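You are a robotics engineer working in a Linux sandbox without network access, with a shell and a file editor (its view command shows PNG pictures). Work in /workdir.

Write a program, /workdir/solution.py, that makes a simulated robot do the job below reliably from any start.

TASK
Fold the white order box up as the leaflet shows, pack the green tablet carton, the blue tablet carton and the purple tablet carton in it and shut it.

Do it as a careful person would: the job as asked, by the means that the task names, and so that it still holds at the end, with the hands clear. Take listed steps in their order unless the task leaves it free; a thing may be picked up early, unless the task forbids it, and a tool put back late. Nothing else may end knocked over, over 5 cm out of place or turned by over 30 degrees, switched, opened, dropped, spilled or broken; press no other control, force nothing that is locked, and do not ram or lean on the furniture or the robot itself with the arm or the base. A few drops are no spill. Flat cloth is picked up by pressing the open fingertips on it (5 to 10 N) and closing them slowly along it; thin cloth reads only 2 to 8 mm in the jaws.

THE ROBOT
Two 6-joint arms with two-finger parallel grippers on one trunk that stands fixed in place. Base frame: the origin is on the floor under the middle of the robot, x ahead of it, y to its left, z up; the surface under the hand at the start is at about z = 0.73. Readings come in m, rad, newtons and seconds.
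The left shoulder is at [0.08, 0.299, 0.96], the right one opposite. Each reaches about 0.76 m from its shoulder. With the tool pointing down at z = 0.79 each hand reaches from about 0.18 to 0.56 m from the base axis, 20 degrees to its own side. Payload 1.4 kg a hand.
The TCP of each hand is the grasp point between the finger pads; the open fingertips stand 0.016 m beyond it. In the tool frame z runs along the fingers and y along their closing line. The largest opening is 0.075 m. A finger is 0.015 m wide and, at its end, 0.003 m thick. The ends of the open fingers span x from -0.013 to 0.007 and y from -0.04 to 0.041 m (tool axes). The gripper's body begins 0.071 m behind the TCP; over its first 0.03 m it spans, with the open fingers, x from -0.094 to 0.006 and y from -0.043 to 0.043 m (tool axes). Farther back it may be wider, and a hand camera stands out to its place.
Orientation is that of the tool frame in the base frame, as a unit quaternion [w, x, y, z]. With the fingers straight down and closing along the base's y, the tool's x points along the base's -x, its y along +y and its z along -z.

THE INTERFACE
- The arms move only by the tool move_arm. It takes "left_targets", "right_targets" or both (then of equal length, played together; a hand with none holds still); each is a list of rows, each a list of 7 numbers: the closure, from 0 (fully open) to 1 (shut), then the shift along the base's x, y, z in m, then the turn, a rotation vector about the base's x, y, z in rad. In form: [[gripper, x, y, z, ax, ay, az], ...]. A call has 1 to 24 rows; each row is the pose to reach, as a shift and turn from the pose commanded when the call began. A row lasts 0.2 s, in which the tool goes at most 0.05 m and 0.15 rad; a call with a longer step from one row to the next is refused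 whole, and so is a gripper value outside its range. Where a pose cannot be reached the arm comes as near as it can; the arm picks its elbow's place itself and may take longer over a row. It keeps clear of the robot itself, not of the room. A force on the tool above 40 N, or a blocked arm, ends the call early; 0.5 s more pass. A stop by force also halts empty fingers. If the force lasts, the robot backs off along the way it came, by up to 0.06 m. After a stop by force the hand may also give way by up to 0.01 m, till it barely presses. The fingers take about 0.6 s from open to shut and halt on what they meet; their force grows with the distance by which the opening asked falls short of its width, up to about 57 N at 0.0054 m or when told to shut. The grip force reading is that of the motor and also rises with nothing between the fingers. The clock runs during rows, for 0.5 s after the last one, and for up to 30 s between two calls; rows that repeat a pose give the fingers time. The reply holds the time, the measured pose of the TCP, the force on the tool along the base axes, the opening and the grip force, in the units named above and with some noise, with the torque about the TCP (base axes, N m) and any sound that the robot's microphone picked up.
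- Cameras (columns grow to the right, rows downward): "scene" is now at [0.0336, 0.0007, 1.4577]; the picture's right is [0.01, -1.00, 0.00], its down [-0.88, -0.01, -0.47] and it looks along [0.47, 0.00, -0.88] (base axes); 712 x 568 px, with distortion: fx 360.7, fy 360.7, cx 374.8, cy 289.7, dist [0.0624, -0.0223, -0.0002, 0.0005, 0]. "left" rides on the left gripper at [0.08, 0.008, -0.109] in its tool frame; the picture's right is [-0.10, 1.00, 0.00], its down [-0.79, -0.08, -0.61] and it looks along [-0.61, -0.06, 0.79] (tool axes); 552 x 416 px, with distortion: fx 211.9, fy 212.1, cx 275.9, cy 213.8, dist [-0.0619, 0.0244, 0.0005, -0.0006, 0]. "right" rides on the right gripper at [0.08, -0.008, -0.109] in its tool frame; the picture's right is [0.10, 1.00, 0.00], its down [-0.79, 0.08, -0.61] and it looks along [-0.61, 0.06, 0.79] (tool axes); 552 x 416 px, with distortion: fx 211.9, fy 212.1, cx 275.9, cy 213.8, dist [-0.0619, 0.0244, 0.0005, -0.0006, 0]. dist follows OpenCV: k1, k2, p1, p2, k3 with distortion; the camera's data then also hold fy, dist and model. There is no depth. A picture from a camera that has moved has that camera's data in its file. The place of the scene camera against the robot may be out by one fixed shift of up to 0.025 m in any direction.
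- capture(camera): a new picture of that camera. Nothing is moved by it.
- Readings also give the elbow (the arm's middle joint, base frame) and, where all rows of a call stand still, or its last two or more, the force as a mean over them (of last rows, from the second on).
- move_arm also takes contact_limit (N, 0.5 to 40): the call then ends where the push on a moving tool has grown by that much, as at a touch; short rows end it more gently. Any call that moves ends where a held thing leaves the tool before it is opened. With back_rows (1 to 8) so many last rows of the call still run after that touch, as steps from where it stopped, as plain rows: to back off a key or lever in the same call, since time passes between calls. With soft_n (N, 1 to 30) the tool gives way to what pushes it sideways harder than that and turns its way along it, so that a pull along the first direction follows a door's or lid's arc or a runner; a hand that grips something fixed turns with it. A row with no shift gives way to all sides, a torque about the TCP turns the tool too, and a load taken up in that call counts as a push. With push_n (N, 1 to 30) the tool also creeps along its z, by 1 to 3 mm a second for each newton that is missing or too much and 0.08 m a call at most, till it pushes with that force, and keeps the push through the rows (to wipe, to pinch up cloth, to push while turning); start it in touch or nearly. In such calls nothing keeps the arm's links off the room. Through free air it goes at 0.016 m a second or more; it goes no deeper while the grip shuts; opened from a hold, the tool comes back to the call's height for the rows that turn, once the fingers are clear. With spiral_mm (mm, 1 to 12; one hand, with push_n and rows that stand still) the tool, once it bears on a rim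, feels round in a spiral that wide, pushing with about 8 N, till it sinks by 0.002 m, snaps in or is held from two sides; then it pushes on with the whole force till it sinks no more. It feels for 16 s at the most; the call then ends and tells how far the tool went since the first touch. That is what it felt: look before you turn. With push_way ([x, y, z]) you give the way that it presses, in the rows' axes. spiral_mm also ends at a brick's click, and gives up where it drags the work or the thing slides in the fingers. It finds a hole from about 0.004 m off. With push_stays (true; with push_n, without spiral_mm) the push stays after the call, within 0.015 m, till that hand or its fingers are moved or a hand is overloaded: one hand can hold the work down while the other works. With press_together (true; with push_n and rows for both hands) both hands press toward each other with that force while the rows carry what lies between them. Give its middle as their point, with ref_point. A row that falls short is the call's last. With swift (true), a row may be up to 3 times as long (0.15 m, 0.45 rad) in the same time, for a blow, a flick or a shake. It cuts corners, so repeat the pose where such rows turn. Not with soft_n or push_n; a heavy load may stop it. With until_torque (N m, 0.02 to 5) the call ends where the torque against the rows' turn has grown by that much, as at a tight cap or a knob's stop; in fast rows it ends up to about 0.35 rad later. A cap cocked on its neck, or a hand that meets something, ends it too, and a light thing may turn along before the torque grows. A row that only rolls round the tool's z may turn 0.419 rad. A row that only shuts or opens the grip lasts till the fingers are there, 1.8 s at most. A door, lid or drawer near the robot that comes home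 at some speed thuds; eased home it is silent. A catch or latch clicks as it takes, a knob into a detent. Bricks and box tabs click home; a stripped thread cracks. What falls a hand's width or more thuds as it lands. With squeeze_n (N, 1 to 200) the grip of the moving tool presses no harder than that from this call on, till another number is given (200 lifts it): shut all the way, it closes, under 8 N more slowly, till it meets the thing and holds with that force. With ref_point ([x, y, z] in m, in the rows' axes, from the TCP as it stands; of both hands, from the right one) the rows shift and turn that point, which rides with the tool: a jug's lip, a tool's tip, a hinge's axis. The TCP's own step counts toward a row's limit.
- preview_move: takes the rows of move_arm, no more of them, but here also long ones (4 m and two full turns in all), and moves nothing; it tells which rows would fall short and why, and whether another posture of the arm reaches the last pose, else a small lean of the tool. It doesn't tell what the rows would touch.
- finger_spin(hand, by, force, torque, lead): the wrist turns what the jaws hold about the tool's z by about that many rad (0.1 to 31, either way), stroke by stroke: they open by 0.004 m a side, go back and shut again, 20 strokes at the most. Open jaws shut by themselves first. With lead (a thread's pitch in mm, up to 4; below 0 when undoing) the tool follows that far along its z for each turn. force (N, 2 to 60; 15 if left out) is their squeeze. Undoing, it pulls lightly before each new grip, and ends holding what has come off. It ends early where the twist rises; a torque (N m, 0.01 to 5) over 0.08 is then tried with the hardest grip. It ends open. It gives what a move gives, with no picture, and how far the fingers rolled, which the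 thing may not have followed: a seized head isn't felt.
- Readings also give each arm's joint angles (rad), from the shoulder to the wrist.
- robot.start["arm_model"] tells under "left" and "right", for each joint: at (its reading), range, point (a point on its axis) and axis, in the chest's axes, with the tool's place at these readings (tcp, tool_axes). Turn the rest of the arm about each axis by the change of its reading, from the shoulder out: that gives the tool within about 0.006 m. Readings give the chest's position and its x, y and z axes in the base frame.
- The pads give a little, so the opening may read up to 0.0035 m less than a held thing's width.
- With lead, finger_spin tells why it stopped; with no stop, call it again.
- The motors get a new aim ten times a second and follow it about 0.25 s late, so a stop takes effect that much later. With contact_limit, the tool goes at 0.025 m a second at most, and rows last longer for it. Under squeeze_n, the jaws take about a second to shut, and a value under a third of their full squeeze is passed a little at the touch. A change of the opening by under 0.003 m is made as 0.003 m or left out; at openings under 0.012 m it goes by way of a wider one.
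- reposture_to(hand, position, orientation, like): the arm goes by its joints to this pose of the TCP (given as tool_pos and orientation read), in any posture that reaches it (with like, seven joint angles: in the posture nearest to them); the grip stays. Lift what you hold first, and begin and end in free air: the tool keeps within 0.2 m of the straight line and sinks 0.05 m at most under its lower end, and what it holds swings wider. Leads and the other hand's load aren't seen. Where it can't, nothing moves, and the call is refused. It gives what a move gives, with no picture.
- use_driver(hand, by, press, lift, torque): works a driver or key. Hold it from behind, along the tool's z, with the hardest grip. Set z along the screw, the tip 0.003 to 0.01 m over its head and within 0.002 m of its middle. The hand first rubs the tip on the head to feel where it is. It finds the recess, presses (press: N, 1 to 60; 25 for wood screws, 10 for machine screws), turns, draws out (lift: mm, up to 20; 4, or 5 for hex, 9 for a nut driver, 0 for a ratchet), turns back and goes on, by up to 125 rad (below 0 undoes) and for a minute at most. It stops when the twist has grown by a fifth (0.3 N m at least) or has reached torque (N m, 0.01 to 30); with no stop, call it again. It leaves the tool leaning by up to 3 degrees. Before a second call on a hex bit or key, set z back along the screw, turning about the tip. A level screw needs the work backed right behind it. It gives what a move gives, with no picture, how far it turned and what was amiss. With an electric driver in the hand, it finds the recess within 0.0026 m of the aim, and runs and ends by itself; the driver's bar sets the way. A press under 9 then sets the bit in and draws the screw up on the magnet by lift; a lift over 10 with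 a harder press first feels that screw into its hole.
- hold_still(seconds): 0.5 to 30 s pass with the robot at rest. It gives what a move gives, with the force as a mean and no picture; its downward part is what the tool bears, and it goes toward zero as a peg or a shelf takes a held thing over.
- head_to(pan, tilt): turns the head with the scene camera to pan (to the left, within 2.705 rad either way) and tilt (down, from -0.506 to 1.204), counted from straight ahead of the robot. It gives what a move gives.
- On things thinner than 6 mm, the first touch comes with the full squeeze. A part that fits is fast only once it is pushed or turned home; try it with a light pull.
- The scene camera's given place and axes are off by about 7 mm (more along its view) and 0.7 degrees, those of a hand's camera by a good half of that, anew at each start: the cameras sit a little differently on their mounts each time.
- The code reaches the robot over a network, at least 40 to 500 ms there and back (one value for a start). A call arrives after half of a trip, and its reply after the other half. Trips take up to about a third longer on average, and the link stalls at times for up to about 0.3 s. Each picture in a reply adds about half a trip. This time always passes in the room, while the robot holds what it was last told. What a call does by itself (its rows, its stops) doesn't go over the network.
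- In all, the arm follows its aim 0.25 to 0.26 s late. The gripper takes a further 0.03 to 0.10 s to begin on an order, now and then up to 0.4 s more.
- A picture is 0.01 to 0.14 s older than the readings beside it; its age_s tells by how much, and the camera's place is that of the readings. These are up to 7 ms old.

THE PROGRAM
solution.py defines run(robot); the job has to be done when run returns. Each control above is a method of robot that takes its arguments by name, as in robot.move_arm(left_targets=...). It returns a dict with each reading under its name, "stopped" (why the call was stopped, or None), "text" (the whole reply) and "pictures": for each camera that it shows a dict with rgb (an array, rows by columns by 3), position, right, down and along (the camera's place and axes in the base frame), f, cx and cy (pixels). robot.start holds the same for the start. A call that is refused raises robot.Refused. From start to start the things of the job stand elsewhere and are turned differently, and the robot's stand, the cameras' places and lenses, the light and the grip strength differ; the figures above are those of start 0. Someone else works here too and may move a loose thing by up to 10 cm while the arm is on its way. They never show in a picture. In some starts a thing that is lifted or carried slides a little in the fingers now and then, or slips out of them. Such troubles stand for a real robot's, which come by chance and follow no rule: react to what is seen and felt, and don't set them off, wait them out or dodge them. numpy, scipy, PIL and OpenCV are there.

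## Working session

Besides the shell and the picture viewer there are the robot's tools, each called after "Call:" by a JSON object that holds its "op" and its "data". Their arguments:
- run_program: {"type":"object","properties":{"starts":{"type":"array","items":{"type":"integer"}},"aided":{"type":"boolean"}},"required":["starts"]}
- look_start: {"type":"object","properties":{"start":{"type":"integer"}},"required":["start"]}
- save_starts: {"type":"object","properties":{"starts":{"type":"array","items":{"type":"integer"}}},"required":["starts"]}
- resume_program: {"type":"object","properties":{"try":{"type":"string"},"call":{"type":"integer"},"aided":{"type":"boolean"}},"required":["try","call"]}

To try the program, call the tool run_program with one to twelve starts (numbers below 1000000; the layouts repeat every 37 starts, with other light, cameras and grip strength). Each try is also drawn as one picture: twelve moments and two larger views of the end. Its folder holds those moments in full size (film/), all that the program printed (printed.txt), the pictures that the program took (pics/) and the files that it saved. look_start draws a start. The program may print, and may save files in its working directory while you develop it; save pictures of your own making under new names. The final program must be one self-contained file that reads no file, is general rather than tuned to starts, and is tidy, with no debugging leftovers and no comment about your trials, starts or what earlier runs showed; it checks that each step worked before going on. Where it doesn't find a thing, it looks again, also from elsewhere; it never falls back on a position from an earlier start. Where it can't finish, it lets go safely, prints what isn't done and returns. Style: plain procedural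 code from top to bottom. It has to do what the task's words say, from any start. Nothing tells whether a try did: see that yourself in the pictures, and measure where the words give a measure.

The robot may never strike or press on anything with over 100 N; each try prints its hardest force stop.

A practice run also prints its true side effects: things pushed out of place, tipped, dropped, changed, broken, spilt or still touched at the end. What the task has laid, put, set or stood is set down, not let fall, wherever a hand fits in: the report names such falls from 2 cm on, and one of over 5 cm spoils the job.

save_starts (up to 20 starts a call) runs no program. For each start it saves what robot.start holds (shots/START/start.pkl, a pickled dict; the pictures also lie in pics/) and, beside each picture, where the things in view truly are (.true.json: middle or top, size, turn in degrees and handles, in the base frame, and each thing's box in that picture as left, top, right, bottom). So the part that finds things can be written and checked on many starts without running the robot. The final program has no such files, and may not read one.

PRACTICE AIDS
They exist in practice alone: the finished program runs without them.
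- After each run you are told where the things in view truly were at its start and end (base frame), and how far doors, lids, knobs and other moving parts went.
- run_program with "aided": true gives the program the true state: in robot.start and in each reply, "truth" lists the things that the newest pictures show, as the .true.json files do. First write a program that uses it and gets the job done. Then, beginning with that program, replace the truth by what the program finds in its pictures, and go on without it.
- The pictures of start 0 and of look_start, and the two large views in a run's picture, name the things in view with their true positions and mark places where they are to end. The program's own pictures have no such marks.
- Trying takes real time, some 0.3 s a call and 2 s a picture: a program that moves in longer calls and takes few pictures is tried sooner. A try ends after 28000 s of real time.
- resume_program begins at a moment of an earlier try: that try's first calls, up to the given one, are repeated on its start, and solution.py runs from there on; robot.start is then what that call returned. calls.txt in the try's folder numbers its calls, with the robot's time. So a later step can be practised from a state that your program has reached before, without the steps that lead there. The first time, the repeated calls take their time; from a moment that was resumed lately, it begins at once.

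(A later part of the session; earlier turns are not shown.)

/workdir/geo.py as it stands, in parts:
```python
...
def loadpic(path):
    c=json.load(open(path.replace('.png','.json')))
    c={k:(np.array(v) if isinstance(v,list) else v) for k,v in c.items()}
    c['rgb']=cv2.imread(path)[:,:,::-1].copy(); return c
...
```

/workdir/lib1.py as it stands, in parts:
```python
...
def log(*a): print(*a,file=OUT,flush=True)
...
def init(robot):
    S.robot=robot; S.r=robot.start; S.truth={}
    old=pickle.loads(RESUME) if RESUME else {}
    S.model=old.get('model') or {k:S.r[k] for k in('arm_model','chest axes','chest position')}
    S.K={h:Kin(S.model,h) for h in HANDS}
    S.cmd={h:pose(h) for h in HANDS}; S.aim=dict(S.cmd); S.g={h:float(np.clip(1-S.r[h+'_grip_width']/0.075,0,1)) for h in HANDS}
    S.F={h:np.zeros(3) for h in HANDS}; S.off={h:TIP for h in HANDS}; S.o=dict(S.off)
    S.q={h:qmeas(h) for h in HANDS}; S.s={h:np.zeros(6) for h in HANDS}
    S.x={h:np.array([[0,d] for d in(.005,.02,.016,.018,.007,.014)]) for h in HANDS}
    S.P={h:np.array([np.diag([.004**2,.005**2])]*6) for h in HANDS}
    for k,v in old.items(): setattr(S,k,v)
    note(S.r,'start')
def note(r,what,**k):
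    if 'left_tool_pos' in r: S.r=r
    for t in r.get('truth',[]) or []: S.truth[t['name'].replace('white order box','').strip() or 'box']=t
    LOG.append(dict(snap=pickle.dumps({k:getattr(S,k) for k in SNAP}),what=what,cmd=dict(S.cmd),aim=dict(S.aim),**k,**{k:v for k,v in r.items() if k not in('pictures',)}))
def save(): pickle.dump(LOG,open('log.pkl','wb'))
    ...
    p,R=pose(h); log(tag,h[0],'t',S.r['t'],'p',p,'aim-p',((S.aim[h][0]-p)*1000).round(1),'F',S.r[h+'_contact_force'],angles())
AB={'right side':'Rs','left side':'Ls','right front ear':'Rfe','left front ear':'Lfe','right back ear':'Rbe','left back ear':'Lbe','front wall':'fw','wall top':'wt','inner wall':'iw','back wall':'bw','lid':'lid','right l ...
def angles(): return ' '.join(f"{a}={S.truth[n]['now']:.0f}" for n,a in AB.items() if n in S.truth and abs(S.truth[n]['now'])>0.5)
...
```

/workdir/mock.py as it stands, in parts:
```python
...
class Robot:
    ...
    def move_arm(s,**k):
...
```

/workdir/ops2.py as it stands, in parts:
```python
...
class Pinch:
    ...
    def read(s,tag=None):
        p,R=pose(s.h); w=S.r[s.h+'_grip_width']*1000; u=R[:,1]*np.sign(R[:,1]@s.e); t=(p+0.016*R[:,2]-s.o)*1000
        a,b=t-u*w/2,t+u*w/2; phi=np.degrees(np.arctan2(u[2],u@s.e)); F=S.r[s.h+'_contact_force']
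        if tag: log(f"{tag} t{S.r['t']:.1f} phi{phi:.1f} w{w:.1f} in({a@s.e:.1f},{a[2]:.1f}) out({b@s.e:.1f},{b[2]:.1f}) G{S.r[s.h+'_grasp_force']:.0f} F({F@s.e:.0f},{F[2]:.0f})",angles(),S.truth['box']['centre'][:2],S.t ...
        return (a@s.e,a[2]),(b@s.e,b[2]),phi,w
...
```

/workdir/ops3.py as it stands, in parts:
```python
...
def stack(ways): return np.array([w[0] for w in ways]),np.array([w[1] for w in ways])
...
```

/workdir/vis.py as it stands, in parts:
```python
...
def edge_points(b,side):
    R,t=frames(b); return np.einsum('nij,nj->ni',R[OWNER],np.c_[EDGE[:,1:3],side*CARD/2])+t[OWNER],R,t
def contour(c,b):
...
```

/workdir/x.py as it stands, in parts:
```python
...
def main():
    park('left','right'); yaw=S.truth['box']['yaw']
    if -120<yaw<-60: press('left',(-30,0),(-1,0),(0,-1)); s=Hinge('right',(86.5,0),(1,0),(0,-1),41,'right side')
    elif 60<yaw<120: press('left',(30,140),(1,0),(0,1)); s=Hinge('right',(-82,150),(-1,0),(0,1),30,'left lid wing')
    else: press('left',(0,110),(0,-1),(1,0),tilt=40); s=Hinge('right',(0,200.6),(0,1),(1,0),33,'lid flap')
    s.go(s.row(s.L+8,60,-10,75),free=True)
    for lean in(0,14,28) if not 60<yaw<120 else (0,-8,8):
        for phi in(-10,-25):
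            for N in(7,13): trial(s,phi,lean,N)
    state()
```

```bash
cd /workdir; mkdir -p old; mv an?.py e[1-9].py e10.py kin.py lib0.py lib1.py mk.sh ops.py ops2.py reach.py x.py old/ 2>/dev/null
cat > c1.py <<'E'
"""Fold the white order box, pack the three tablet cartons in it and shut it."""
from types import SimpleNamespace

import cv2
import numpy as np
from scipy.spatial.transform import Rotation

S = SimpleNamespace()          # everything that the program knows at the moment
HANDS = ('left', 'right')
TABLE = 0.73
UP = np.array([0, 0, 1.0])


class Stuck(Exception):
    """The job can't go on; the text says what isn't done."""


def sind(a):
    return np.sin(np.radians(a))


def cosd(a):
    return np.cos(np.radians(a))


def dot(a, b):
    return (a * b).sum(-1)


def turn(vector):
    return Rotation.from_rotvec(vector).as_matrix()


def turn_vector(R):
    return Rotation.from_matrix(R).as_rotvec()


def about(axis, degrees):
    return turn(np.multiply.outer(np.radians(degrees), axis))


def wrap(degrees):
    return (degrees + 180) % 360 - 180


def other(hand):
    return HANDS[1 - HANDS.index(hand)]


# ---------------------------------------------------------------- the arms

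SHOULDER = {'left': np.array([0.06, 0.3, 0.96]), 'right': np.array([0.06, -0.3, 0.96])}
UPPER_ARM, FOREARM, ELBOW_BEND, HAND_LINK = 0.264, np.hypot(0.06, 0.245), np.arctan2(0.06, 0.245), 0.074
WRIST = np.array([0.044, 0, 0.1662])       # from the wrist to the TCP, tool axes
TIP = np.array([0, 0, 0.016])
DOWN = np.diag([-1.0, 1, -1])
JOINT_LOW = np.array([-2.5, -1.536, 0.3, -1.536, -1.536, -2.06])
JOINT_HIGH = np.array([2.5, 2.06, 3.05, 1.536, 1.536, 2.06])
JOINT_STIFFNESS = np.array([80, 80, 80, 10, 10, 10.0])
OPEN = 75.0                                # jaw openings are in mm


def joints_for(hand, p, R):
    """The six joint angles that put the TCP at p, R (any number of poses at once)."""
    z = R[..., 2]
    wrist = p - R @ WRIST - SHOULDER[hand]
    swing = np.arctan2(wrist[..., 1], wrist[..., 0])
    out = np.stack([np.cos(swing), np.sin(swing), 0 * swing], -1)
    pitch = np.arctan2(dot(z, out), z[..., 2]) % (2 * np.pi)
    axis = np.cos(pitch)[..., None] * out - np.sin(pitch)[..., None] * UP
    far = dot(wrist, out) - 0.02 - HAND_LINK * np.sin(pitch)
    high = wrist[..., 2] - HAND_LINK * np.cos(pitch)
    bend = np.arccos(np.clip((far ** 2 + high ** 2 - UPPER_ARM ** 2 - FOREARM ** 2) / (2 * UPPER_ARM * FOREARM), -1, 1))
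    lift = np.arctan2(far, high) - np.arctan2(FOREARM * np.sin(bend), UPPER_ARM + FOREARM * np.cos(bend))
    elbow = bend + ELBOW_BEND
    sideways = -np.arcsin(np.clip(dot(z, np.cross(UP, out)), -1, 1))
    roll = np.arctan2(dot(R[..., 0], np.cross(z, axis)), dot(R[..., 0], axis))
    return np.stack([swing, lift, elbow, pitch - lift - elbow, sideways, roll], -1)


def pose_for(hand, q):
    """The TCP's position, axes and Jacobian at the joint angles q."""
    out = np.array([np.cos(q[0]), np.sin(q[0]), 0])
    side = np.cross(UP, out)
    pitch = q[1] + q[2] + q[3]
    upper, fore, link, axis = (np.sin(a) * out + np.cos(a) * UP
                               for a in (q[1], q[1] + q[2] - ELBOW_BEND, pitch, pitch + np.pi / 2))
    z = np.cos(q[4]) * link - np.sin(q[4]) * side
    x = np.cos(q[5]) * axis + np.sin(q[5]) * np.cross(z, axis)
    R = np.stack([x, np.cross(z, x), z], 1)
    points = np.cumsum([SHOULDER[hand], 0.02 * out, UPPER_ARM * upper, FOREARM * fore, HAND_LINK * link, 0 * out], 0)
    p = points[5] + R @ WRIST
    axes = np.array([UP, side, side, side, axis, z])
    return p, R, np.vstack([np.cross(axes, p - points).T, axes.T])


def joint_margin(q):
    return np.minimum((q - JOINT_LOW) * [1, 1, 0.25, 1, 1, 1], JOINT_HIGH - q).min(-1)


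def spheres(hand, p, R, opening):
    """Centres and radii of spheres that cover the fingers (the first six), the hand and the forearm."""
    y = opening / 2000
    own = [(x, s * (y + dy), z, r) for x, dy, z, r in
           ((-0.001, 0.002, 0.009, 0.008), (-0.012, 0.005, -0.015, 0.016), (-0.028, 0.004, -0.05, 0.028)) for s in (1, -1)]
    own += [(x, s * 0.02, -0.09, 0.032) for x in (-0.068, -0.02) for s in (1, -1)]
    own = np.array(own + [(-0.044, 0, -0.125, 0.036), (-0.044, 0, -0.166, 0.04), (0.085, 0, -0.118, 0.032), (0.035, 0, -0.115, 0.022)])
    centres = p[..., None, :] + np.einsum('...ij,kj->...ki', R, own[:, :3])
    q = joints_for(hand, p, R)
    out = np.stack([np.cos(q[..., 0]), np.sin(q[..., 0]), 0 * q[..., 0]], -1)
    pitch = q[..., 1:4].sum(-1)
    link, axis, fore = (np.sin(a)[..., None] * out + np.cos(a)[..., None] * UP
                        for a in (pitch, pitch + np.pi / 2, q[..., 1] + q[..., 2] - ELBOW_BEND))
    wrist = centres[..., 11, :]
    arm = [wrist - 0.04 * axis] + [wrist - HAND_LINK * link - back * fore for back in (0, 0.06, 0.12, 0.18)]
    return np.concatenate([centres, np.stack(arm, -2)], -2), np.r_[own[:, 3], 0.038, 0.042, 0.04, 0.04, 0.04]


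def gap(first, second):
    (a, ra), (b, rb) = first, second
    return (np.linalg.norm(a[..., :, None, :] - b[..., None, :, :], axis=-1) - ra[:, None] - rb).min((-1, -2))


def read_pose(hand):
    R = Rotation.from_quat(np.roll(S.reply[hand + '_orientation'], -1)).as_matrix()
    return np.array(S.reply[hand + '_tool_pos']), R


def read_joints(hand):
    return joints_for(hand, *read_pose(hand))


def joint_error(hand):
    """How far the joints truly are from their readings, as far as the pictures have told."""
    return S.mean[ARM[hand]].reshape(2, 6).sum(0)


def pose(hand):
    return pose_for(hand, read_joints(hand) + joint_error(hand))[:2]


def opening(hand):
    return S.reply[hand + '_grip_width'] * 1000


def waypoint(point, R, jaws, force=(0, 0, 0), at=TIP):
    """The tool's point `at` is to be at `point` and to push with `force` there."""
    lever = R @ at
    return SimpleNamespace(p=point - lever, R=R, jaws=jaws, load=np.r_[force, np.cross(lever, force)])


def changed(w, **new):
    return SimpleNamespace(**{**vars(w), **new})


def forget_aim(hand):
    S.sent[hand] = read_pose(hand)
    S.last_q[hand] = read_joints(hand)
    p, R = pose(hand)
    S.aim[hand] = changed(S.aim[hand], p=p, R=R, load=np.zeros(6))


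def steps_between(a, b, count):
    swing = turn_vector(b.R @ a.R.T)
    return [changed(b, p=a.p + (b.p - a.p) * k, R=turn(swing * k) @ a.R, load=a.load + (b.load - a.load) * k)
            for k in np.arange(1, count + 1) / count]


def step_count(a, b, step, swing, push=np.inf):
    load = np.linalg.norm((b.load - a.load) * [1, 1, 0.6, 10, 10, 10])
    return 1 + int(max(np.linalg.norm(b.p - a.p) / step, np.linalg.norm(turn_vector(b.R @ a.R.T)) / swing, load / push))


def command_for(hand, w):
    """The pose to ask for so that the soft joints bring the tool to w and push as w says."""
    q = joints_for(hand, w.p, w.R) - joint_error(hand)
    S.heading[hand] = np.clip(S.heading[hand] + (q - S.last_q[hand]) / 0.001, -1, 1)
    S.last_q[hand] = q
    sag, friction = S.lag[hand].T
    q = q + sag + friction * S.heading[hand] + pose_for(hand, q)[2].T @ w.load / JOINT_STIFFNESS
    p, R = pose_for(hand, q)[:2]
    return changed(w, p=p, R=R, aim=w)


def learn_lag(hand, before):
    """After a free move: update each joint's sag and friction from how far it stayed behind."""
    q, asked = read_joints(hand), joints_for(hand, *S.sent[hand])
    for j, heading in enumerate(S.heading[hand]):
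        P = S.lag_cov[hand][j] = S.lag_cov[hand][j] + np.diag([0.0015, 0.001]) ** 2
        if abs(heading) > 0.99 and ((q[j] - before[j]) * heading > 0.002 or (S.last_q[hand][j] - q[j]) * heading > 0):
            H = np.array([1, heading])
            gain = P @ H / (H @ P @ H + 0.002 ** 2)
            S.lag[hand][j] += gain * (asked[j] - q[j] - H @ S.lag[hand][j])
            S.lag_cov[hand][j] = P - np.outer(gain, H @ P)


def move(paths, step=0.025, swing=0.1, free=False, **options):
    """Lead the hands through their waypoints together. Tells whether they got to the end."""
    before = {hand: read_joints(hand) for hand in paths}
    aim = {hand: S.aim[hand] for hand in paths}
    sent = {hand: changed(aim[hand], p=S.sent[hand][0], R=S.sent[hand][1]) for hand in paths}
    rows = {hand: [] for hand in paths}
    for targets in zip(*paths.values()):
        count = max(step_count(aim[hand], w, step, swing, 4) for hand, w in zip(paths, targets))
        for steps in zip(*(steps_between(aim[hand], w, count) for hand, w in zip(paths, targets))):
            asked = {hand: command_for(hand, w) for hand, w in zip(paths, steps)}
            parts = max(step_count(sent[hand], asked[hand], 0.048, 0.145) for hand in paths)
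            for hand in paths:
                rows[hand] += steps_between(sent[hand], asked[hand], parts)
            sent = asked
        aim = dict(zip(paths, targets))
    for first in range(0, max(map(len, rows.values())), 24):
        call = {hand + '_targets': [np.r_[np.clip(1 - w.jaws / OPEN, 0, 1), w.p - S.sent[hand][0],
                                          turn_vector(w.R @ S.sent[hand][1].T)].tolist()
                                    for w in rows[hand][first:first + 24]] for hand in paths}
        S.reply = S.robot.move_arm(**call, **options)
        for hand in paths:
            last = rows[hand][first:first + 24][-1]
            S.sent[hand], S.aim[hand] = (last.p, last.R), last.aim
        short = [hand for hand in HANDS if S.reply['stopped'] or hand + ' hand out of reach' in S.reply['text']]
        for hand in short:
            forget_aim(hand)
        if short:
            return False
    if free:
        for hand in paths:
            learn_lag(hand, before[hand])
    return True


def go(hand, *path, **options):
    return move({hand: path}, **options)


def wait(seconds=0.5):
    S.reply = S.robot.hold_still(seconds=seconds)


def settle(hand, tolerance=0.0015):
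    """Take out what the joints' friction left of the last free move."""
    for _ in range(2):
        if np.linalg.norm(pose(hand)[0] - S.aim[hand].p) > tolerance:
            S.last_q[hand] = read_joints(hand)
            go(hand, S.aim[hand], free=True)


def raised(w, height, **new):
    return changed(w, p=w.p + height * UP, load=np.zeros(6), **new)


E
cat > c2.py <<'E'
# ---------------------------------------------------------------- the box's shape

def mirrored(outline):
    return [(-x, y) for x, y in outline[::-1]]


def symmetric(half):
    return half + mirrored(half)


CARD = 0.003
SIDE = [(86.5, -53.3), (127.2, -53.3), (127.2, 53.3), (86.5, 53.3)]
FRONT_EAR = [(88.7, -53.3), (88.7, -105.5), (115, -105.5), (125, -86), (125, -53.3)]
BACK_EAR = [(125.2, 53.3), (125.2, 79), (115, 99.3), (88.9, 99.3), (88.9, 53.3)]
WING = [(82, 101), (88, 102.7), (94, 106.3), (101, 113.7), (108.5, 125), (115, 139), (115, 179.3), (82, 192.3)]
SLOT = [(29.4, -52), (29.4, -48), (65, -48), (65, -52)]
SLOTS = [SLOT, mirrored(SLOT)]
# Each panel on the flat blank (mm; x to the box's right, y toward the lid):
# what it hangs on, a point of its crease, the way from the crease into it, and its outline.
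PANELS = {
    'floor': (None, (0, 0), (0, 1), symmetric([(86.5, -56.5), (86.5, 56.5)])),
    'right side': ('floor', (86.5, 0), (1, 0), SIDE),
    'left side': ('floor', (-86.5, 0), (-1, 0), mirrored(SIDE)),
    'right front ear': ('right side', (107, -53.3), (0, -1), FRONT_EAR),
    'left front ear': ('left side', (-107, -53.3), (0, -1), mirrored(FRONT_EAR)),
    'right back ear': ('right side', (107, 53.3), (0, 1), BACK_EAR),
    'left back ear': ('left side', (-107, 53.3), (0, 1), mirrored(BACK_EAR)),
    'front wall': ('floor', (0, -56.5), (0, -1), symmetric([(86.5, -97.6), (86.5, -56.5)])),
    'wall top': ('front wall', (0, -97.6), (0, -1), symmetric([(83.3, -104.4), (83.3, -97.6)])),
    'inner wall': ('wall top', (0, -104.4), (0, -1), symmetric(
        [(29.5, -142.2), (31, -145.3), (63.5, -145.3), (65, -142.2), (80.5, -142.2), (83.2, -104.4)])),
    'back wall': ('floor', (0, 56.5), (0, 1), symmetric([(86.5, 56.5), (86.5, 96.5), (82, 97.6)])),
    'lid': ('back wall', (0, 97.6), (0, 1), symmetric([(82, 97.6), (82, 199), (76.5, 200.6)])),
    'right lid wing': ('lid', (82, 159), (1, 0), WING),
    'left lid wing': ('lid', (-82, 159), (-1, 0), mirrored(WING)),
    'lid flap': ('lid', (0, 200.6), (0, 1), symmetric([(76.5, 200.6), (65.5, 233.3)])),
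}
NAMES = list(PANELS)

# One Kalman filter holds the box (x, y, turn and the 14 fold angles), the error of the scene camera
# and, for each arm, the lasting and the momentary errors of its joints.
BOX, SCENE = slice(0, 17), slice(17, 23)
ARM = {'left': slice(23, 35), 'right': slice(35, 47)}
FOLD = {name: 2 + i for i, name in enumerate(NAMES) if i}


def angle(name):
    return S.mean[FOLD[name]]


def expect(index, value, spread):
    """Replace what the filter holds at index by a new guess."""
    index = np.arange(len(S.mean))[index].reshape(-1)
    S.mean[index] = value
    S.cov[index, :] = S.cov[:, index] = 0
    S.cov[index, index] = np.square(spread)


def loosen(shift, degrees):
    """The box may have slid by about so much."""
    S.cov[:3, :3] += np.diag([shift, shift, degrees]) ** 2


def panel_frames(box):
    """For each panel, the turn and the shift that take the flat blank to where it is."""
    R, t = [about(UP, box[2])], [np.array([box[0], box[1], TABLE + CARD / 2])]
    for fold, (parent, crease, (x, y), _) in zip(box[3:], list(PANELS.values())[1:]):
        j, crease = NAMES.index(parent), np.array([*crease, 0]) / 1000
        K = np.array([[0, 0, -x], [0, 0, -y], [x, y, 0]])
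        F = np.eye(3) + sind(fold) * K + (1 - cosd(fold)) * K @ K
        R.append(R[j] @ F)
        t.append(t[j] + R[j] @ (crease - F @ crease))
    return np.array(R), np.array(t)


def panel_corners(box):
    return [np.c_[np.array(panel[3]) / 1000, np.zeros(len(panel[3]))] @ R.T + t
            for panel, R, t in zip(PANELS.values(), *panel_frames(box))]


def cut_edge_points():
    """Points along all cut edges of the blank: panel number, x, y and the outward direction."""
    points = []
    for k, panel in enumerate(PANELS.values()):
        others = [np.float32(PANELS[name][3]) for name in NAMES if name != NAMES[k]]
        for outline in [panel[3]] + (SLOTS if k == 0 else []):
            for a, b in zip(np.array(outline, float), np.roll(outline, -1, 0)):
                length = np.linalg.norm(b - a)
                out = (b - a)[::-1] * [1, -1] / length
                count = int(length / 4 + 0.5)
                for p in a + np.outer((np.arange(count) + 0.5) / count, b - a):
                    if all(cv2.pointPolygonTest(o, tuple(p + 0.7 * out), False) <= 0 for o in others):
                        points.append((k, *p / 1000, *out))
    return np.array(points)


EDGE = cut_edge_points()
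OWNER = EDGE[:, 0].astype(int)


def inside(outline, p):
    a = np.array(outline) / 1000
    b = np.roll(a, -1, 0)
    x, y = p[:, :1], p[:, 1:2]
    crossing = a[:, 0] + (y - a[:, 1]) * (b[:, 0] - a[:, 0]) / (b[:, 1] - a[:, 1] + 1e-12)
    return (((a[:, 1] > y) != (b[:, 1] > y)) & (x < crossing)).sum(1) % 2 == 1


def ray_hits(eye, points, R, t):
    """For each panel, where the rays from the eye to the points meet it: 1 at the point, inf if missed."""
    hits = np.full((len(R), len(points)), np.inf)
    for k, panel in enumerate(PANELS.values()):
        start, way = (eye - t[k]) @ R[k], (points - eye) @ R[k]
        share = (np.sign(start[2]) * CARD / 2 - start[2]) / (way[:, 2] + 1e-12)
        p = start + share[:, None] * way
        met = (share > 0) & inside(panel[3], p)
        if k == 0:
            met &= ~inside(SLOTS[0], p) & ~inside(SLOTS[1], p)
        hits[k, met] = share[met]
    return hits


# ---------------------------------------------------------------- pictures

def project(view, points):
    d = (points - view.at) @ view.R
    x, y = np.moveaxis(d[..., :2] / np.maximum(d[..., 2:], 1e-3), -1, 0)
    k1, k2, p1, p2, k3 = view.dist
    r = np.minimum(x * x + y * y, 3)
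    s = 1 + r * (k1 + r * (k2 + r * k3))
    uv = np.stack([x * s + 2 * p1 * x * y + p2 * (r + 2 * x * x), y * s + p1 * (r + 2 * y * y) + 2 * p2 * x * y], -1)
    return uv * view.focal + view.middle


def sample(image, uv):
    flat = np.clip(uv.reshape(-1, uv.shape[-2], 2), -9999, 9999).astype(np.float32)
    return cv2.remap(image, flat[..., 0], flat[..., 1], cv2.INTER_LINEAR).reshape(uv.shape[:-1] + image.shape[2:])


def nudged(view, nudge):
    R = turn(nudge[3:])
    return changed(view, at=view.pivot + nudge[:3] + R @ (view.at - view.pivot), R=R @ view.R, pivot=view.pivot + nudge[:3])


def develop(picture):
    """A picture as brightness, warmth of colour and a mask of what the dark robot doesn't hide."""
    u, _, v = np.linalg.svd(np.array([picture['right'], picture['down'], picture['along']], float).T)
    rgb = cv2.GaussianBlur(picture['rgb'].astype(np.float32), (0, 0), 0.7) + 6
    light = np.log(rgb.mean(2))
    dark = cv2.morphologyEx(np.uint8(light < np.percentile(light, 90) - 0.95), cv2.MORPH_OPEN, np.ones((5, 5)))
    at = np.array(picture['position'], float)
    return SimpleNamespace(at=at, pivot=at, R=u @ v, dist=picture['dist'], focal=np.array([picture['f'], picture['fy']]),
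                           middle=np.array([picture['cx'], picture['cy']]), rgb=rgb, light=light,
                           warm=np.log(rgb[..., 0] / rgb[..., 2]), seen=1 - np.float32(cv2.dilate(dark, np.ones((7, 7)))))


# The outline of a fingertip as its hand's camera sees it: a point (mm; y from the pad outward)
# and a direction out of the finger, in tool axes.
FINGERTIP = np.array([(x, 0.3, z, 0, -1, 0) for x, z in ((4, 16), (1, 16), (-2, 16), (-4.5, 16), (-7.5, 14), (-10, 11.5))]
                     + [(7, y, z, 0, 1, 0.3) for y, z in ((2.8, 13), (3.4, 10), (4.1, 6), (4.8, 2), (5.6, -3), (6.6, -8))]
                     + [(6.6, 1.7, 15.4, 0.8, 0, 0.6)] * 3) / 1000
MOUNT_SHIFTS = np.stack(np.meshgrid(*[np.arange(-9, 9.1, 0.6) / 1000] * 3), -1).reshape(-1, 3)


def mount_shift(hand, view):
    """Where the camera truly sits on the hand, from where its pictures show the open fingertips."""
    if opening(hand) > OPEN - 0.5 and S.mount_looks[hand] < 8:
        p, R = read_pose(hand)
        tips = np.vstack([(FINGERTIP + [0, OPEN / 2000, 0, 0, 0, 0]) * [1, s, 1, 1, s, 1] for s in (1, -1)])
        outside, within = (sample(view.light, project(view, (tips[:, :3] + s * tips[:, 3:] - MOUNT_SHIFTS[:, None]) @ R.T + p))
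                           for s in (0.9, -0.9))
        S.mount_score[hand] += np.clip(outside - within, -1, 1).sum(1)
        S.mount_looks[hand] += 1
    score = S.mount_score[hand] / max(S.mount_looks[hand], 1) - dot(MOUNT_SHIFTS, MOUNT_SHIFTS) / 0.015 ** 2
    weight = np.exp((score - score.max()) * 2)
    return weight @ MOUNT_SHIFTS / weight.sum()


def picture(camera):
    """A new picture, placed as well as is known, and how the filter's state moves that camera."""
    wait()
    view = develop(S.robot.capture(camera=camera)['pictures'][camera])
    link = np.zeros((23, len(S.mean)))
    link[:17, BOX] = np.eye(17)
    if camera == 'scene':
        link[17:, SCENE] = np.eye(6)
        return changed(nudged(view, S.mean[SCENE]), link=link, camera=camera)
    expect(slice(ARM[camera].start + 6, ARM[camera].stop), 0, np.radians([0.15, 0.15, 0.2, 0.35, 0.35, 0.3]))
    (read_p, read_R), (p, R, J) = read_pose(camera), pose_for(camera, read_joints(camera) + joint_error(camera))
    link[17:, ARM[camera]] = np.hstack([J, J])
    at = p + R @ ((view.at - read_p) @ read_R + mount_shift(camera, view))
    return changed(view, at=at, pivot=p, R=R @ read_R.T @ view.R, link=link, camera=camera)


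def visible(view, points):
    d = (points - view.at) @ view.R
    return (np.hypot(d[..., 0], d[..., 1]) < 1.7 * d[..., 2]) & (sample(view.seen, project(view, points)) > 0.99)


def ground_grid(centre, reach, step):
    x, y = np.meshgrid(*[c + np.arange(-round(reach / step), round(reach / step) + 1) * step for c in centre[:2]], indexing='ij')
    return np.stack([x, y, np.full_like(x, TABLE)], -1)


def add_whiteness(view, box):
    """Rate each pixel from 0 (as warm as the table, or dark) to 1 (as neutral as the card)."""
    ground = ground_grid(box, 0.26, 0.008).reshape(-1, 3)
    ground = ground[visible(view, ground) & (np.hypot(*(ground[:, :2] - box[:2]).T) < 0.26)]
    if len(ground) < 50:
        view.white = 0 * view.light
        return
    warm, light = (sample(image, project(view, ground)) for image in (view.warm, view.light))
    bright = light > np.percentile(light, 90) - 0.5
    table = np.percentile(warm[bright], 93)
    for _ in range(3):
        table = np.median(warm[bright & (warm > table - 0.09)])
    card = bright & (warm < table - 0.13) & (warm > table - 0.42)
    card = np.median(warm[card]) if card.sum() > 20 else table - 0.25
    lit = np.clip((view.light - np.percentile(light, 80) + 1.1) / 0.5, 0, 1)
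    view.white = np.float32(np.clip((table - view.warm) / (table - card), 0, 1) * lit)
    view.levels = table, card


def edge_places(box, face):
    R, t = panel_frames(box)
    return np.einsum('nij,nj->ni', R[OWNER], np.c_[EDGE[:, 1:3], face * CARD / 2]) + t[OWNER]


def contour(view, box):
    """The cut edges as the view would show them: pixel, direction across and how much each counts."""
    R, t = panel_frames(box)
    face = np.sign(dot(view.at - t, R[:, :, 2]))[OWNER]
    points = edge_places(box, face)
    normal = R[OWNER, :, 2]
    out = np.einsum('nij,nj->ni', R[OWNER, :, :2], EDGE[:, 3:])
    uv = project(view, points)
    along = project(view, points + 0.001 * np.cross(normal, out)) - uv
    size = np.linalg.norm(along, axis=1)
    across = along[:, ::-1] * [1, -1] / (size[:, None] + 1e-9)
    spread = dot(project(view, points + 0.001 * out) - uv, across)
    across *= np.sign(spread)[:, None]
    beside = points + out * (0.0015 / np.maximum(abs(spread), 0.3))[:, None]
    hits = ray_hits(view.at, np.vstack([points, beside]), R, t)
    hits[np.tile(OWNER, 2), np.arange(2 * len(points))] = np.inf
    before, behind = hits.min(0).reshape(2, -1)
    cut_shows = dot(project(view, points - (face * CARD)[:, None] * normal) - uv, across) > 0.8
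    weight = ((before > 0.985) & visible(view, points)) * np.minimum(size * 4, 3) / 3
    return SimpleNamespace(uv=uv, across=across, face=face, weight=weight, plain=np.isinf(behind) | cut_shows)


def edge_strength(view, edges, reach, span):
    """How much the picture looks like each edge at each offset across it."""
    offsets = np.arange(-reach - span, reach + span + 0.01, 0.5)
    lines = edges.uv[:, None] + offsets[:, None] * edges.across[:, None]
    m = int(2 * span)
    kernel = np.r_[np.ones(m), 0, -np.ones(m)][None] / m
    white, light = (cv2.filter2D(sample(image, lines), -1, kernel)[:, m:-m] for image in (view.white, view.light))
    clear = cv2.erode(np.float32(sample(view.seen, lines) > 0.99), np.ones((1, 2 * m + 1)))[:, m:-m]
    shade = np.where(edges.plain, 0.5, 1)[:, None] * np.minimum(abs(light) * 4, 0.6)
    return offsets[m:-m], np.maximum(white, shade) * clear


def agreement(view, box, reach=1):
    """For each edge point, its weight and how well the picture bears it out."""
    edges = contour(view, box)
    return edges.weight, np.minimum(edge_strength(view, edges, reach, 1.5)[1].max(1), 0.5) * 2


def fit(view, guess, prior, reaches):
    """Pull the box and the camera (17 + 6 numbers) from the guess onto the edges in the picture."""
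    start = np.r_[S.mean[BOX], np.zeros(6)]
    state = np.r_[guess, np.zeros(6)]
    probes = np.r_[1e-4, 1e-4, np.full(15, 0.05), np.full(3, 1e-4), np.full(3, 5e-4)]
    for reach in reaches:
        edges = contour(nudged(view, state[17:]), state[BOX])
        offsets, strength = edge_strength(view, edges, reach, max(1.5, reach // 5))
        J = np.stack([dot(project(nudged(view, s[17:]), edge_places(s[BOX], edges.face)) - edges.uv, edges.across)
                      for s in state + np.diag(probes)], 1) / probes
        change = np.zeros(23)
        for width in np.maximum(reach * np.array([0.7, 0.5, 0.35, 0.25]), 0.8):
            vote = np.maximum(strength - 0.12, 0) ** 2 * np.exp(-0.5 * ((offsets - (J @ change)[:, None]) / width) ** 2)
            total = vote.sum(1)
            weighted = J.T * edges.weight * total / (total + 0.15) / (width ** 2 + 1) / 3
            information = weighted @ J
            pull = np.linalg.solve(np.eye(23) + information @ prior,
                                   weighted @ (vote @ offsets / (total + 1e-9) + J @ (state - start)))
            change = start + prior @ pull - state
        state = state + change
    weight, match = agreement(nudged(view, state[17:]), state[BOX])
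    return SimpleNamespace(state=state, pull=pull, information=information, quality=weight @ match / (weight.sum() + 10),
                           score=weight @ (match - 0.4))


def search(view, reach, turns):
    """The pose near the expected one at which the box's outline best covers the white in the picture."""
    step, box = 0.004, S.mean[BOX]
    ground = ground_grid(box, reach + 0.28, step)
    white = np.float32((2 * sample(view.white, project(view, ground)) - 1) * visible(view, ground))
    best = (-np.inf, box)
    for degrees in turns:
        turned = box + degrees * np.eye(17)[2]
        shape = np.zeros((141, 141), np.uint8)
        for corners in panel_corners(turned):
            shadow = view.at + (corners - view.at) * (view.at[2] - TABLE) / np.maximum(view.at[2] - corners[:, 2:], 0.02)
            cv2.fillPoly(shape, [np.int32(((shadow[:, 1::-1] - box[1::-1]) / step + 70) * 16)], 1, shift=4)
        rim = np.ones((7, 7))
        pattern = 2.0 * shape - cv2.dilate(shape, rim) - 0.7 * cv2.erode(shape, rim)
        scores = cv2.matchTemplate(white, np.float32(pattern), cv2.TM_CCORR)
        shift = np.array(np.unravel_index(scores.argmax(), scores.shape)) - (len(scores) - 1) / 2
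        if scores.max() > best[0]:
            best = (scores.max(), turned + np.r_[shift * step, np.zeros(15)])
    return best[1]


def scan(view, box, direction, values):
    """The box with the fold (a direction in its state) set to the value that the picture bears out best."""
    base = box - direction * (box @ (direction > 0))
    scores = []
    for value in values:
        weight, match = agreement(view, base + direction * value, 2)
        scores.append(weight @ (match - 0.4))
    return base + direction * values[np.argmax(scores)]


def believe(view, result):
    """Take a fit into the filter; gives the view with its camera put right."""
    spread = S.cov @ view.link.T
    S.mean = S.mean + spread @ result.pull
    S.cov = S.cov - spread @ np.linalg.solve(np.eye(23) + result.information @ view.link @ spread, result.information) @ spread.T
    S.cov = (S.cov + S.cov.T) / 2
    if view.camera != 'scene':
        p, R = pose(view.camera)
        S.aim[view.camera] = changed(S.aim[view.camera], p=p, R=R)
    return nudged(view, result.state[17:])


def fold_direction(name):
    direction = np.zeros(17)
    if name == 'hem':
        direction[[FOLD['wall top'], FOLD['inner wall']]] = 0.6, 0.4
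    else:
        direction[FOLD[name]] = 1
    return direction


def look(camera, unsure=None, reach=0.03, turns=range(-12, 13, 3)):
    """Update the box from a new picture; `unsure` names folds with the range in which each may lie.

    Gives the view, or None if the box isn't seen near where it was expected.
    """
    view = picture(camera)
    add_whiteness(view, S.mean[BOX])
    loosen(0.0005, 0.2)
    S.cov[3:17, 3:17] += np.eye(14) * 0.4 ** 2
    prior = view.link @ S.cov @ view.link.T
    results = [fit(view, guess, prior, (12, 8, 4, 3, 2)) for guess in (S.mean[BOX], search(view, reach, turns))]
    result = max(results, key=lambda r: r.score)
    for name, (low, high) in (unsure or {}).items():
        direction = fold_direction(name)
        box = scan(nudged(view, result.state[17:]), result.state[BOX], direction, np.arange(low, high + 1, 3))
        for index in np.flatnonzero(direction):
            expect(index, box[index], 10)
        result = max(fit(nudged(view, 0 * result.state[17:]), box, view.link @ S.cov @ view.link.T, (8, 4, 3, 2)),
                     result, key=lambda r: r.score + 1e9 * (r is not result))
    S.quality = result.quality
    return believe(view, result) if result.quality > 0.5 else None


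def wake(robot):
    S.robot, S.reply = robot, robot.start
    S.mean, S.cov = np.zeros(47), np.zeros((47, 47))
    expect(SCENE, 0, [0.012] * 3 + [0.009] * 3)
    S.sent, S.aim, S.last_q, S.heading, S.lag, S.lag_cov, S.mount_score, S.mount_looks = ({} for _ in range(8))
    for hand in HANDS:
        # The joints may be off by degrees, but in such a way that the TCP is off by millimetres only.
        J = pose_for(hand, joints_for(hand, SHOULDER[hand] * [6, 0.4, 0.85], DOWN))[2][:3]
        information = np.diag(np.radians([1, 2.5, 2.5, 2.5, 1.8, 3.5]) ** -2) + J.T @ J / 0.005 ** 2
        lasting = slice(ARM[hand].start, ARM[hand].start + 6)
        S.cov[lasting, lasting] = np.linalg.inv(information)
        S.aim[hand] = waypoint(UP, DOWN, min(opening(hand), OPEN))
        forget_aim(hand)
        S.heading[hand] = np.zeros(6)
        S.lag[hand] = np.array([[0, friction] for friction in (0.004, 0.02, 0.014, 0.018, 0.012, 0.012)])
        S.lag_cov[hand] = np.array([np.diag([0.004, 0.005]) ** 2] * 6)
        S.mount_score[hand], S.mount_looks[hand] = np.zeros(len(MOUNT_SHIFTS)), 0


E
cat > vt.py <<'E'
import numpy as np, cv2, pickle, json, glob, os, sys, time
np.set_printoptions(precision=4,suppress=True,linewidth=200)
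for _f in sorted(glob.glob('/workdir/c[0-9].py')): exec(compile(open(_f).read(),_f,'exec'))
import geo
def truthb(T):
    b=T['box']; return np.array([*b['centre'][:2],b['yaw']]+[T[n]['now'] if n in T else 0 for n in NAMES[1:]])
def draw(v,b,up=1):
    im=cv2.resize(np.uint8(np.clip(v.rgb-6,0,255)),None,fx=up,fy=up,interpolation=cv2.INTER_CUBIC); e=contour(v,b); w,m=agreement(v,b)
    for i in np.flatnonzero(w>0):
        cv2.circle(im,tuple(((e.uv[i]+.5)*up*16-8).astype(int).tolist()),14,(0,160,0) if m[i]>.5 else (255,0,0),-1,cv2.LINE_AA,4)
    return im
def sheet(ims,n,f='pics/v1.png'):
    H,W=np.max([i.shape[:2] for i in ims],0); ims=[np.pad(i,((0,H-i.shape[0]),(0,W-i.shape[1]),(0,0))) for i in ims]
    ims=list(ims)+[ims[0]*0]*(-len(ims)%n); cv2.imwrite('/workdir/'+f,np.vstack([np.hstack(ims[i:i+n]) for i in range(0,len(ims),n)])[:,:,::-1])
E
cat > t1.py <<'E'
exec(open('vt.py').read())
class R:
    def hold_still(s,seconds): return s.r
    def capture(s,camera): return dict(pictures={camera:geo.loadpic(s.f)})
for st in(4,6,13):
    d=f'runs/026_start{st}'; L=pickle.load(open(d+'/log.pkl','rb')); F=[f for f in sorted(glob.glob(d+'/pics/*.png')) if '/000_' not in f]; rb=R(); rb.start=L[0]; wake(rb); i=0
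    for r in L:
        if 'left_tool_pos' in r: rb.r=r
        if r['what']=='cap' and i<26:
            rb.f=F[i]; cam=F[i][:-4].split('_')[-1]; tb=truthb(pickle.loads(r['snap'])['truth']); t=time.time()
            if i==0: expect(slice(0,3),[.4,0,0],[.3,.3,180]); v=look('scene',reach=.25,turns=range(-180,180,4))
            else: m0=S.mean.copy(); v=look(cam)
            if i%12<4 or v is None: print(st,cam,round(S.quality,2),((S.mean[:3]-tb[:3])*[1000,1000,1]).round(1),v and np.round(v.levels,2),*((np.degrees(joint_error(cam)).round(1),(mount_shift(cam,v)*1000).round(1)) if cam!='scene' and v else (S.mean[SCENE].round(3),)),abs(S.mean[3:17]).max().round(1),round(time.time()-t,1))
            i+=1
E
python3 t1.py
```

```text
4 scene 0.85 [-20.2  10.    0.3] [0.24 0.09] [ 0.    -0.    -0.016 -0.001  0.003  0.   ] 0.0 0.4
4 left 0.9 [-1.6  1.8  0.1] [0.17 0.03] [ 0.2 -0.6  1.1 -1.4  1.   0.3] [-1.1  2.  -0.4] 0.3 0.5
4 left 0.89 [-1.   1.2  0. ] [0.18 0.03] [ 0.2 -0.8  1.4 -1.6  0.4 -0.1] [-0.1  1.2  0.1] 0.3 0.4
4 left 0.89 [0.4 0.5 0. ] [0.17 0.03] [ 0.2 -0.5  1.2 -1.2 -0.   0.6] [-0.9  1.6  1.1] 0.5 0.4
4 left 0.87 [ 1.6 -0.6 -0.1] [0.18 0.03] [-0.1 -0.7  1.  -1.3  0.7 -0.2] [-2.4  3.   0. ] 0.8 0.2
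4 right 0.93 [ 2.1 -0.7 -0.1] [0.29 0.12] [-0.  -0.9  1.5 -2.6 -1.3  1.3] [ 5.4 -0.  -0.7] 0.7 0.5
4 right 0.91 [3.1 0.9 0.1] [0.27 0.12] [-0.3 -0.8  0.6 -2.3 -0.9  0.7] [ 3.2 -1.4  0.3] 0.8 0.4
4 right 0.92 [4.7 2.3 0.4] [0.27 0.12] [-0.2 -0.5  0.3 -1.2 -1.2  0.4] [-0.2 -4.   1.4] 0.9 0.4
4 right 0.94 [8.4 3.3 0.6] [0.28 0.12] [-0.2 -0.2 -0.1 -1.9 -1.6 -0.1] [ 1.1 -4.  -2.1] 1.5 0.1
4 scene 0.85 [7.2 3.6 0.8] [0.24 0.09] [ 0.025 -0.006 -0.018 -0.004  0.     0.008] 1.5 0.2
6 scene 0.83 [ 2.4 10.5  0.8] [0.2  0.05] [ 0.    -0.    -0.011  0.     0.002  0.   ] 0.0 0.4
6 left 0.9 [-4.6 -4.6  0.8] [0.21 0.07] [ 0.6  1.1 -1.5  2.4  2.6  4.4] [ 5.7 -0.1 -1. ] 0.1 0.5
6 left 0.92 [-3.7 -7.6  1. ] [0.22 0.08] [ 0.5  0.9 -1.9  3.5  2.5  4. ] [0.7 1.4 5.1] 0.4 0.4
6 left 0.91 [-3.6 -7.8  1. ] [0.21 0.07] [ 0.5  1.2 -2.   3.4  2.   4.3] [2.9 2.8 3.1] 0.4 0.4
6 left 0.9 [-7.4 -3.5  0.7] [0.22 0.07] [ 0.7  0.2 -0.3  3.   2.4  4.4] [3.7 3.3 2.7] 0.9 0.2
6 right 0.93 [-6.5 -1.7  0.9] [0.18 0.02] [-0.4  0.7 -1.   2.2  0.6 -1.9] [ 5.3  4.9 -5.3] 0.7 0.5
6 right 0.91 [-3.9 -0.1  1.8] [0.18 0.03] [-0.8  2.8 -2.6  2.4 -0.9 -2.5] [-2.7  0.7  4.6] 1.0 0.4
6 right 0.86 [-5.  -1.   1.5] [0.17 0.02] [-0.8  2.2 -2.4  1.9 -0.5 -2.6] [-4.5  2.1  5.3] 0.9 0.4
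6 right 0.86 [-4.6 -2.9  0.9] [0.19 0.02] [-0.4  1.2 -1.4  2.7 -0.8 -1.4] [-2.4  1.1  5.4] 1.4 0.2
6 scene 0.83 [-5.4 -2.6  1. ] [0.19 0.05] [-0.007 -0.011 -0.011 -0.003  0.004  0.002] 1.4 0.2
13 scene 0.82 [-3.2 13.8  0.2] [0.26 0.1 ] [ 0.    -0.    -0.012 -0.002  0.003 -0.   ] 0.0 0.4
13 left 0.85 [-6.9  0.1  0.2] [0.16 0.02] [ 0.1  1.1 -1.4  2.7 -0.4  0.6] [1.4 0.2 0.6] 0.1 0.5
13 left 0.83 [-6.8 -0.6  0.2] [0.17 0.02] [-0.   1.1 -1.1  2.4 -1.1  0.4] [-0.4 -0.6  0.5] 0.2 0.4
13 left 0.78 [-6.1 -1.7  0.2] [0.17 0.02] [ 0.1  1.3 -1.3  3.  -1.3  0.9] [5.7 3.4 1.1] 0.2 0.4
13 left 0.79 [-9.9  2.6  0.2] [0.17 0.02] [ 0.2  0.   0.7  2.1 -1.   1. ] [6.1 3.4 1.7] 1.0 0.2
13 right 0.92 [-7.6  3.4  0.7] [0.26 0.11] [ 0.4 -0.3  0.5 -0.1 -0.9  4.6] [1.5 2.5 6.7] 0.9 0.5
13 right 0.88 [-6.2  4.4  1. ] [0.27 0.1 ] [ 0.6 -0.4  0.7 -1.5 -0.4  4.5] [ 2.6 -4.4  3.8] 1.0 0.4
13 right 0.94 [-6.6  3.7  0.8] [0.26 0.1 ] [ 0.7 -0.4  0.8 -1.4 -0.8  4.5] [ 1.6 -1.2  4.7] 1.3 0.4
13 right 0.85 [-5.2  6.9  1.2] [0.26 0.11] [ 0.4 -0.3  0.7 -0.7 -1.   4.2] [0.7 0.6 6.8] 2.0 0.2
13 scene 0.82 [-5.6  6.2  1.1] [0.25 0.1 ] [-0.002 -0.007 -0.012 -0.007  0.005  0.006] 2.1 0.2
```

```bash
cd /workdir; python3 - <<'E'
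s=open('c2.py').read()
a=s.index("def mount_shift"); b=s.index("def visible")
s=s[:a]+'''def mount_shift(hand, view, p, R):
    """Where the camera truly sits on the hand (read at p, R), from where its pictures show the open fingertips."""
    if opening(hand) > OPEN - 0.5 and S.mount_looks[hand] < 8:
        tips = np.vstack([(FINGERTIP + [0, OPEN / 2000, 0, 0, 0, 0]) * [1, s, 1, 1, s, 1] for s in (1, -1)])
        outside, within = (sample(view.light, project(view, (tips[:, :3] + s * tips[:, 3:] - MOUNT_SHIFTS[:, None]) @ R.T + p))
                           for s in (0.9, -0.9))
        S.mount_score[hand] += np.clip(outside - within, -1, 1).sum(1)
        S.mount_looks[hand] += 1
    score = S.mount_score[hand] / max(S.mount_looks[hand], 1) - dot(MOUNT_SHIFTS, MOUNT_SHIFTS) / 0.015 ** 2
    weight = np.exp((score - score.max()) * 2)
    return weight @ MOUNT_SHIFTS / weight.sum()


def picture(camera):
    """A new picture, placed as well as is known, and how the filter's state moves that camera."""
    wait()
    view = develop(S.robot.capture(camera=camera)['pictures'][camera])
    link = np.zeros((23, len(S.mean)))
    link[:17, BOX] = np.eye(17)
    if camera == 'scene':
        link[17:, SCENE] = np.eye(6)
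        return changed(nudged(view, S.mean[SCENE]), link=link, camera=camera)
    p, R = read_pose(camera)
    mount_at, mount_R = S.mount.setdefault(camera, ((view.at - p) @ R, R.T @ view.R))
    R = view.R @ mount_R.T
    p = view.at - R @ mount_at
    mount_at = mount_at + mount_shift(camera, view, p, R)
    expect(slice(ARM[camera].start + 6, ARM[camera].stop), 0, np.radians([0.15, 0.15, 0.2, 0.35, 0.35, 0.3]))
    p, R, J = pose_for(camera, joints_for(camera, p, R) + joint_error(camera))
    link[17:, ARM[camera]] = np.hstack([J, J])
    return changed(view, at=p + R @ mount_at, pivot=p, R=R @ mount_R, link=link, camera=camera)


'''+s[b:]
s=s.replace("S.lag_cov, S.mount_score, S.mount_looks = ({} for _ in range(8))","S.lag_cov, S.mount, S.mount_score, S.mount_looks = ({} for _ in range(9))")
open('c2.py','w').write(s)
s=open('t1.py').read()
s=s.replace("wake(rb); i=0","wake(rb); i=0; M=np.array([[-0.0965,-0.7886,-0.6072],[0.9953,-0.0755,-0.0602],[0.0017,-0.6102,0.7922]]); u,_,v=np.linalg.svd(M); M=u@v; S.mount={'left':(np.array([.08,.008,-.1095]),M),'right':(np.array([.08,-.008,-.1095]),M*[[1],[-1],[1]]*[-1,1,1])}; _ms=globals().setdefault('_ms',mount_shift)\n    def mount_shift(*a): S.ms=_ms(*a); return S.ms")
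s=s.replace("mount_shift(cam,v)","S.ms").replace("i%12<4","i in(1,2,6,12,13,14,18,24,25)")
open('t1.py','w').write(s)
E
python3 t1.py
```

```text
4 left 0.9 [-1.9  2.4  0.1] [0.17 0.03] [ 0.2 -0.6  1.1 -1.4  1.   0.2] [-2.   4.2 -3.1] 0.3 0.3
4 left 0.89 [-1.4  1.9  0. ] [0.18 0.03] [ 0.2 -0.7  1.5 -1.8  0.4 -0.1] [-2.1  4.2 -3. ] 0.3 0.3
4 left 0.89 [ 1.8 -0.   0.1] [0.19 0.03] [ 0.  -0.2  0.9 -1.4  0.6 -0.1] [-2.1  4.2 -2.9] 0.4 0.3
4 left 0.87 [ 1.4  0.4 -0.1] [0.18 0.03] [-0.  -0.4  1.1 -1.7  0.7 -0.1] [-2.1  4.2 -2.9] 0.7 0.1
4 right 0.93 [ 2.1  0.5 -0. ] [0.29 0.12] [-0.1 -0.9  1.6 -2.7 -1.3  1.2] [ 1.5 -3.2 -4.6] 0.7 0.3
4 right 0.91 [ 2.2  0.6 -0. ] [0.27 0.12] [-0.1 -0.9  1.6 -3.  -1.2  0.9] [ 1.5 -3.2 -4.6] 0.8 0.3
4 right 0.89 [4.9 3.1 0.6] [0.29 0.12] [-0.2 -0.1  0.6 -2.9 -1.6  0.4] [ 1.5 -3.2 -4.5] 1.1 0.3
4 right 0.94 [7.5 3.4 0.7] [0.28 0.12] [-0.1 -0.1  0.3 -2.4 -1.5 -0.1] [ 1.5 -3.2 -4.5] 1.5 0.1
4 scene 0.85 [6.5 3.7 0.8] [0.24 0.09] [ 0.025 -0.006 -0.018 -0.004  0.001  0.007] 1.6 0.1
6 left 0.9 [-3.1 -4.2  0.8] [0.21 0.07] [ 0.6  1.2 -1.4  2.2  2.6  4.4] [ 4.4  1.1 -2.5] 0.1 0.3
6 left 0.92 [-3.5 -5.8  0.9] [0.22 0.08] [ 0.6  1.4 -1.4  2.3  2.3  4.1] [ 4.3  0.9 -2.2] 0.2 0.3
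6 left 0.89 [-6.8 -3.5  0.7] [0.24 0.07] [ 0.7  1.  -0.1  2.2  2.3  5. ] [ 4.3  0.9 -2.1] 0.4 0.3
6 left 0.9 [-8.6 -2.3  0.6] [0.22 0.07] [0.7 0.4 0.3 2.  2.4 4.6] [ 4.3  0.9 -2.1] 0.6 0.1
6 right 0.93 [-6.7 -0.2  1. ] [0.18 0.02] [-0.2  0.8 -0.3  1.7  0.4 -1.5] [-4.3  2.9  5.1] 0.7 0.3
6 right 0.91 [-7.3 -0.6  0.9] [0.18 0.03] [-0.5  0.9 -0.5  2.3 -0.1 -1.3] [-4.3  2.9  5.1] 0.8 0.3
6 right 0.87 [-8.  -1.7  0.7] [0.18 0.03] [-0.4  0.8 -0.3  1.7 -0.2 -1.4] [-4.2  2.9  5.1] 1.0 0.3
6 right 0.86 [-6.8 -2.2  0.8] [0.19 0.02] [-0.2  0.5 -0.3  2.  -0.3 -1. ] [-4.2  2.9  5.1] 1.4 0.1
6 scene 0.83 [-7.2 -1.7  0.8] [0.19 0.05] [-0.008 -0.01  -0.01  -0.003  0.004 -0.001] 1.4 0.2
13 left 0.84 [-6.1  0.4  0.2] [0.17 0.02] [ 0.1  1.2 -1.4  2.6 -0.4  0.6] [ 5.4  3.6 -0. ] 0.1 0.3
13 left 0.83 [-6.  -0.3  0.2] [0.17 0.02] [-0.   1.2 -1.1  2.3 -1.2  0.4] [5.4 3.6 0.1] 0.2 0.3
13 left 0.81 [-8.7  0.8  0.2] [0.17 0.02] [ 0.1  0.7  0.1  1.4 -1.   0.9] [5.5 3.6 0.1] 0.6 0.3
13 left 0.79 [-10.    2.9   0.2] [0.17 0.02] [ 0.2  0.   1.   1.7 -1.   1. ] [5.5 3.6 0.1] 1.1 0.2
13 right 0.92 [-7.3  4.2  0.7] [0.26 0.11] [ 0.4 -0.5  0.8 -0.2 -0.9  4.6] [0.3 1.2 6.4] 1.0 0.3
13 right 0.88 [-6.3  4.9  0.9] [0.27 0.1 ] [ 0.5 -0.7  1.  -1.7 -0.3  4.5] [0.3 1.2 6.4] 1.0 0.3
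13 right 0.9 [-6.2  5.2  1.2] [0.27 0.11] [ 0.3 -0.3  0.8 -1.  -0.8  4.5] [0.3 1.2 6.3] 1.7 0.3
13 right 0.85 [-5.7  6.2  1.2] [0.26 0.11] [ 0.3 -0.4  1.  -0.9 -0.9  4.1] [0.3 1.2 6.3] 2.0 0.1
13 scene 0.83 [-5.8  5.9  1.1] [0.25 0.1 ] [-0.001 -0.007 -0.012 -0.007  0.005  0.007] 2.1 0.2
```

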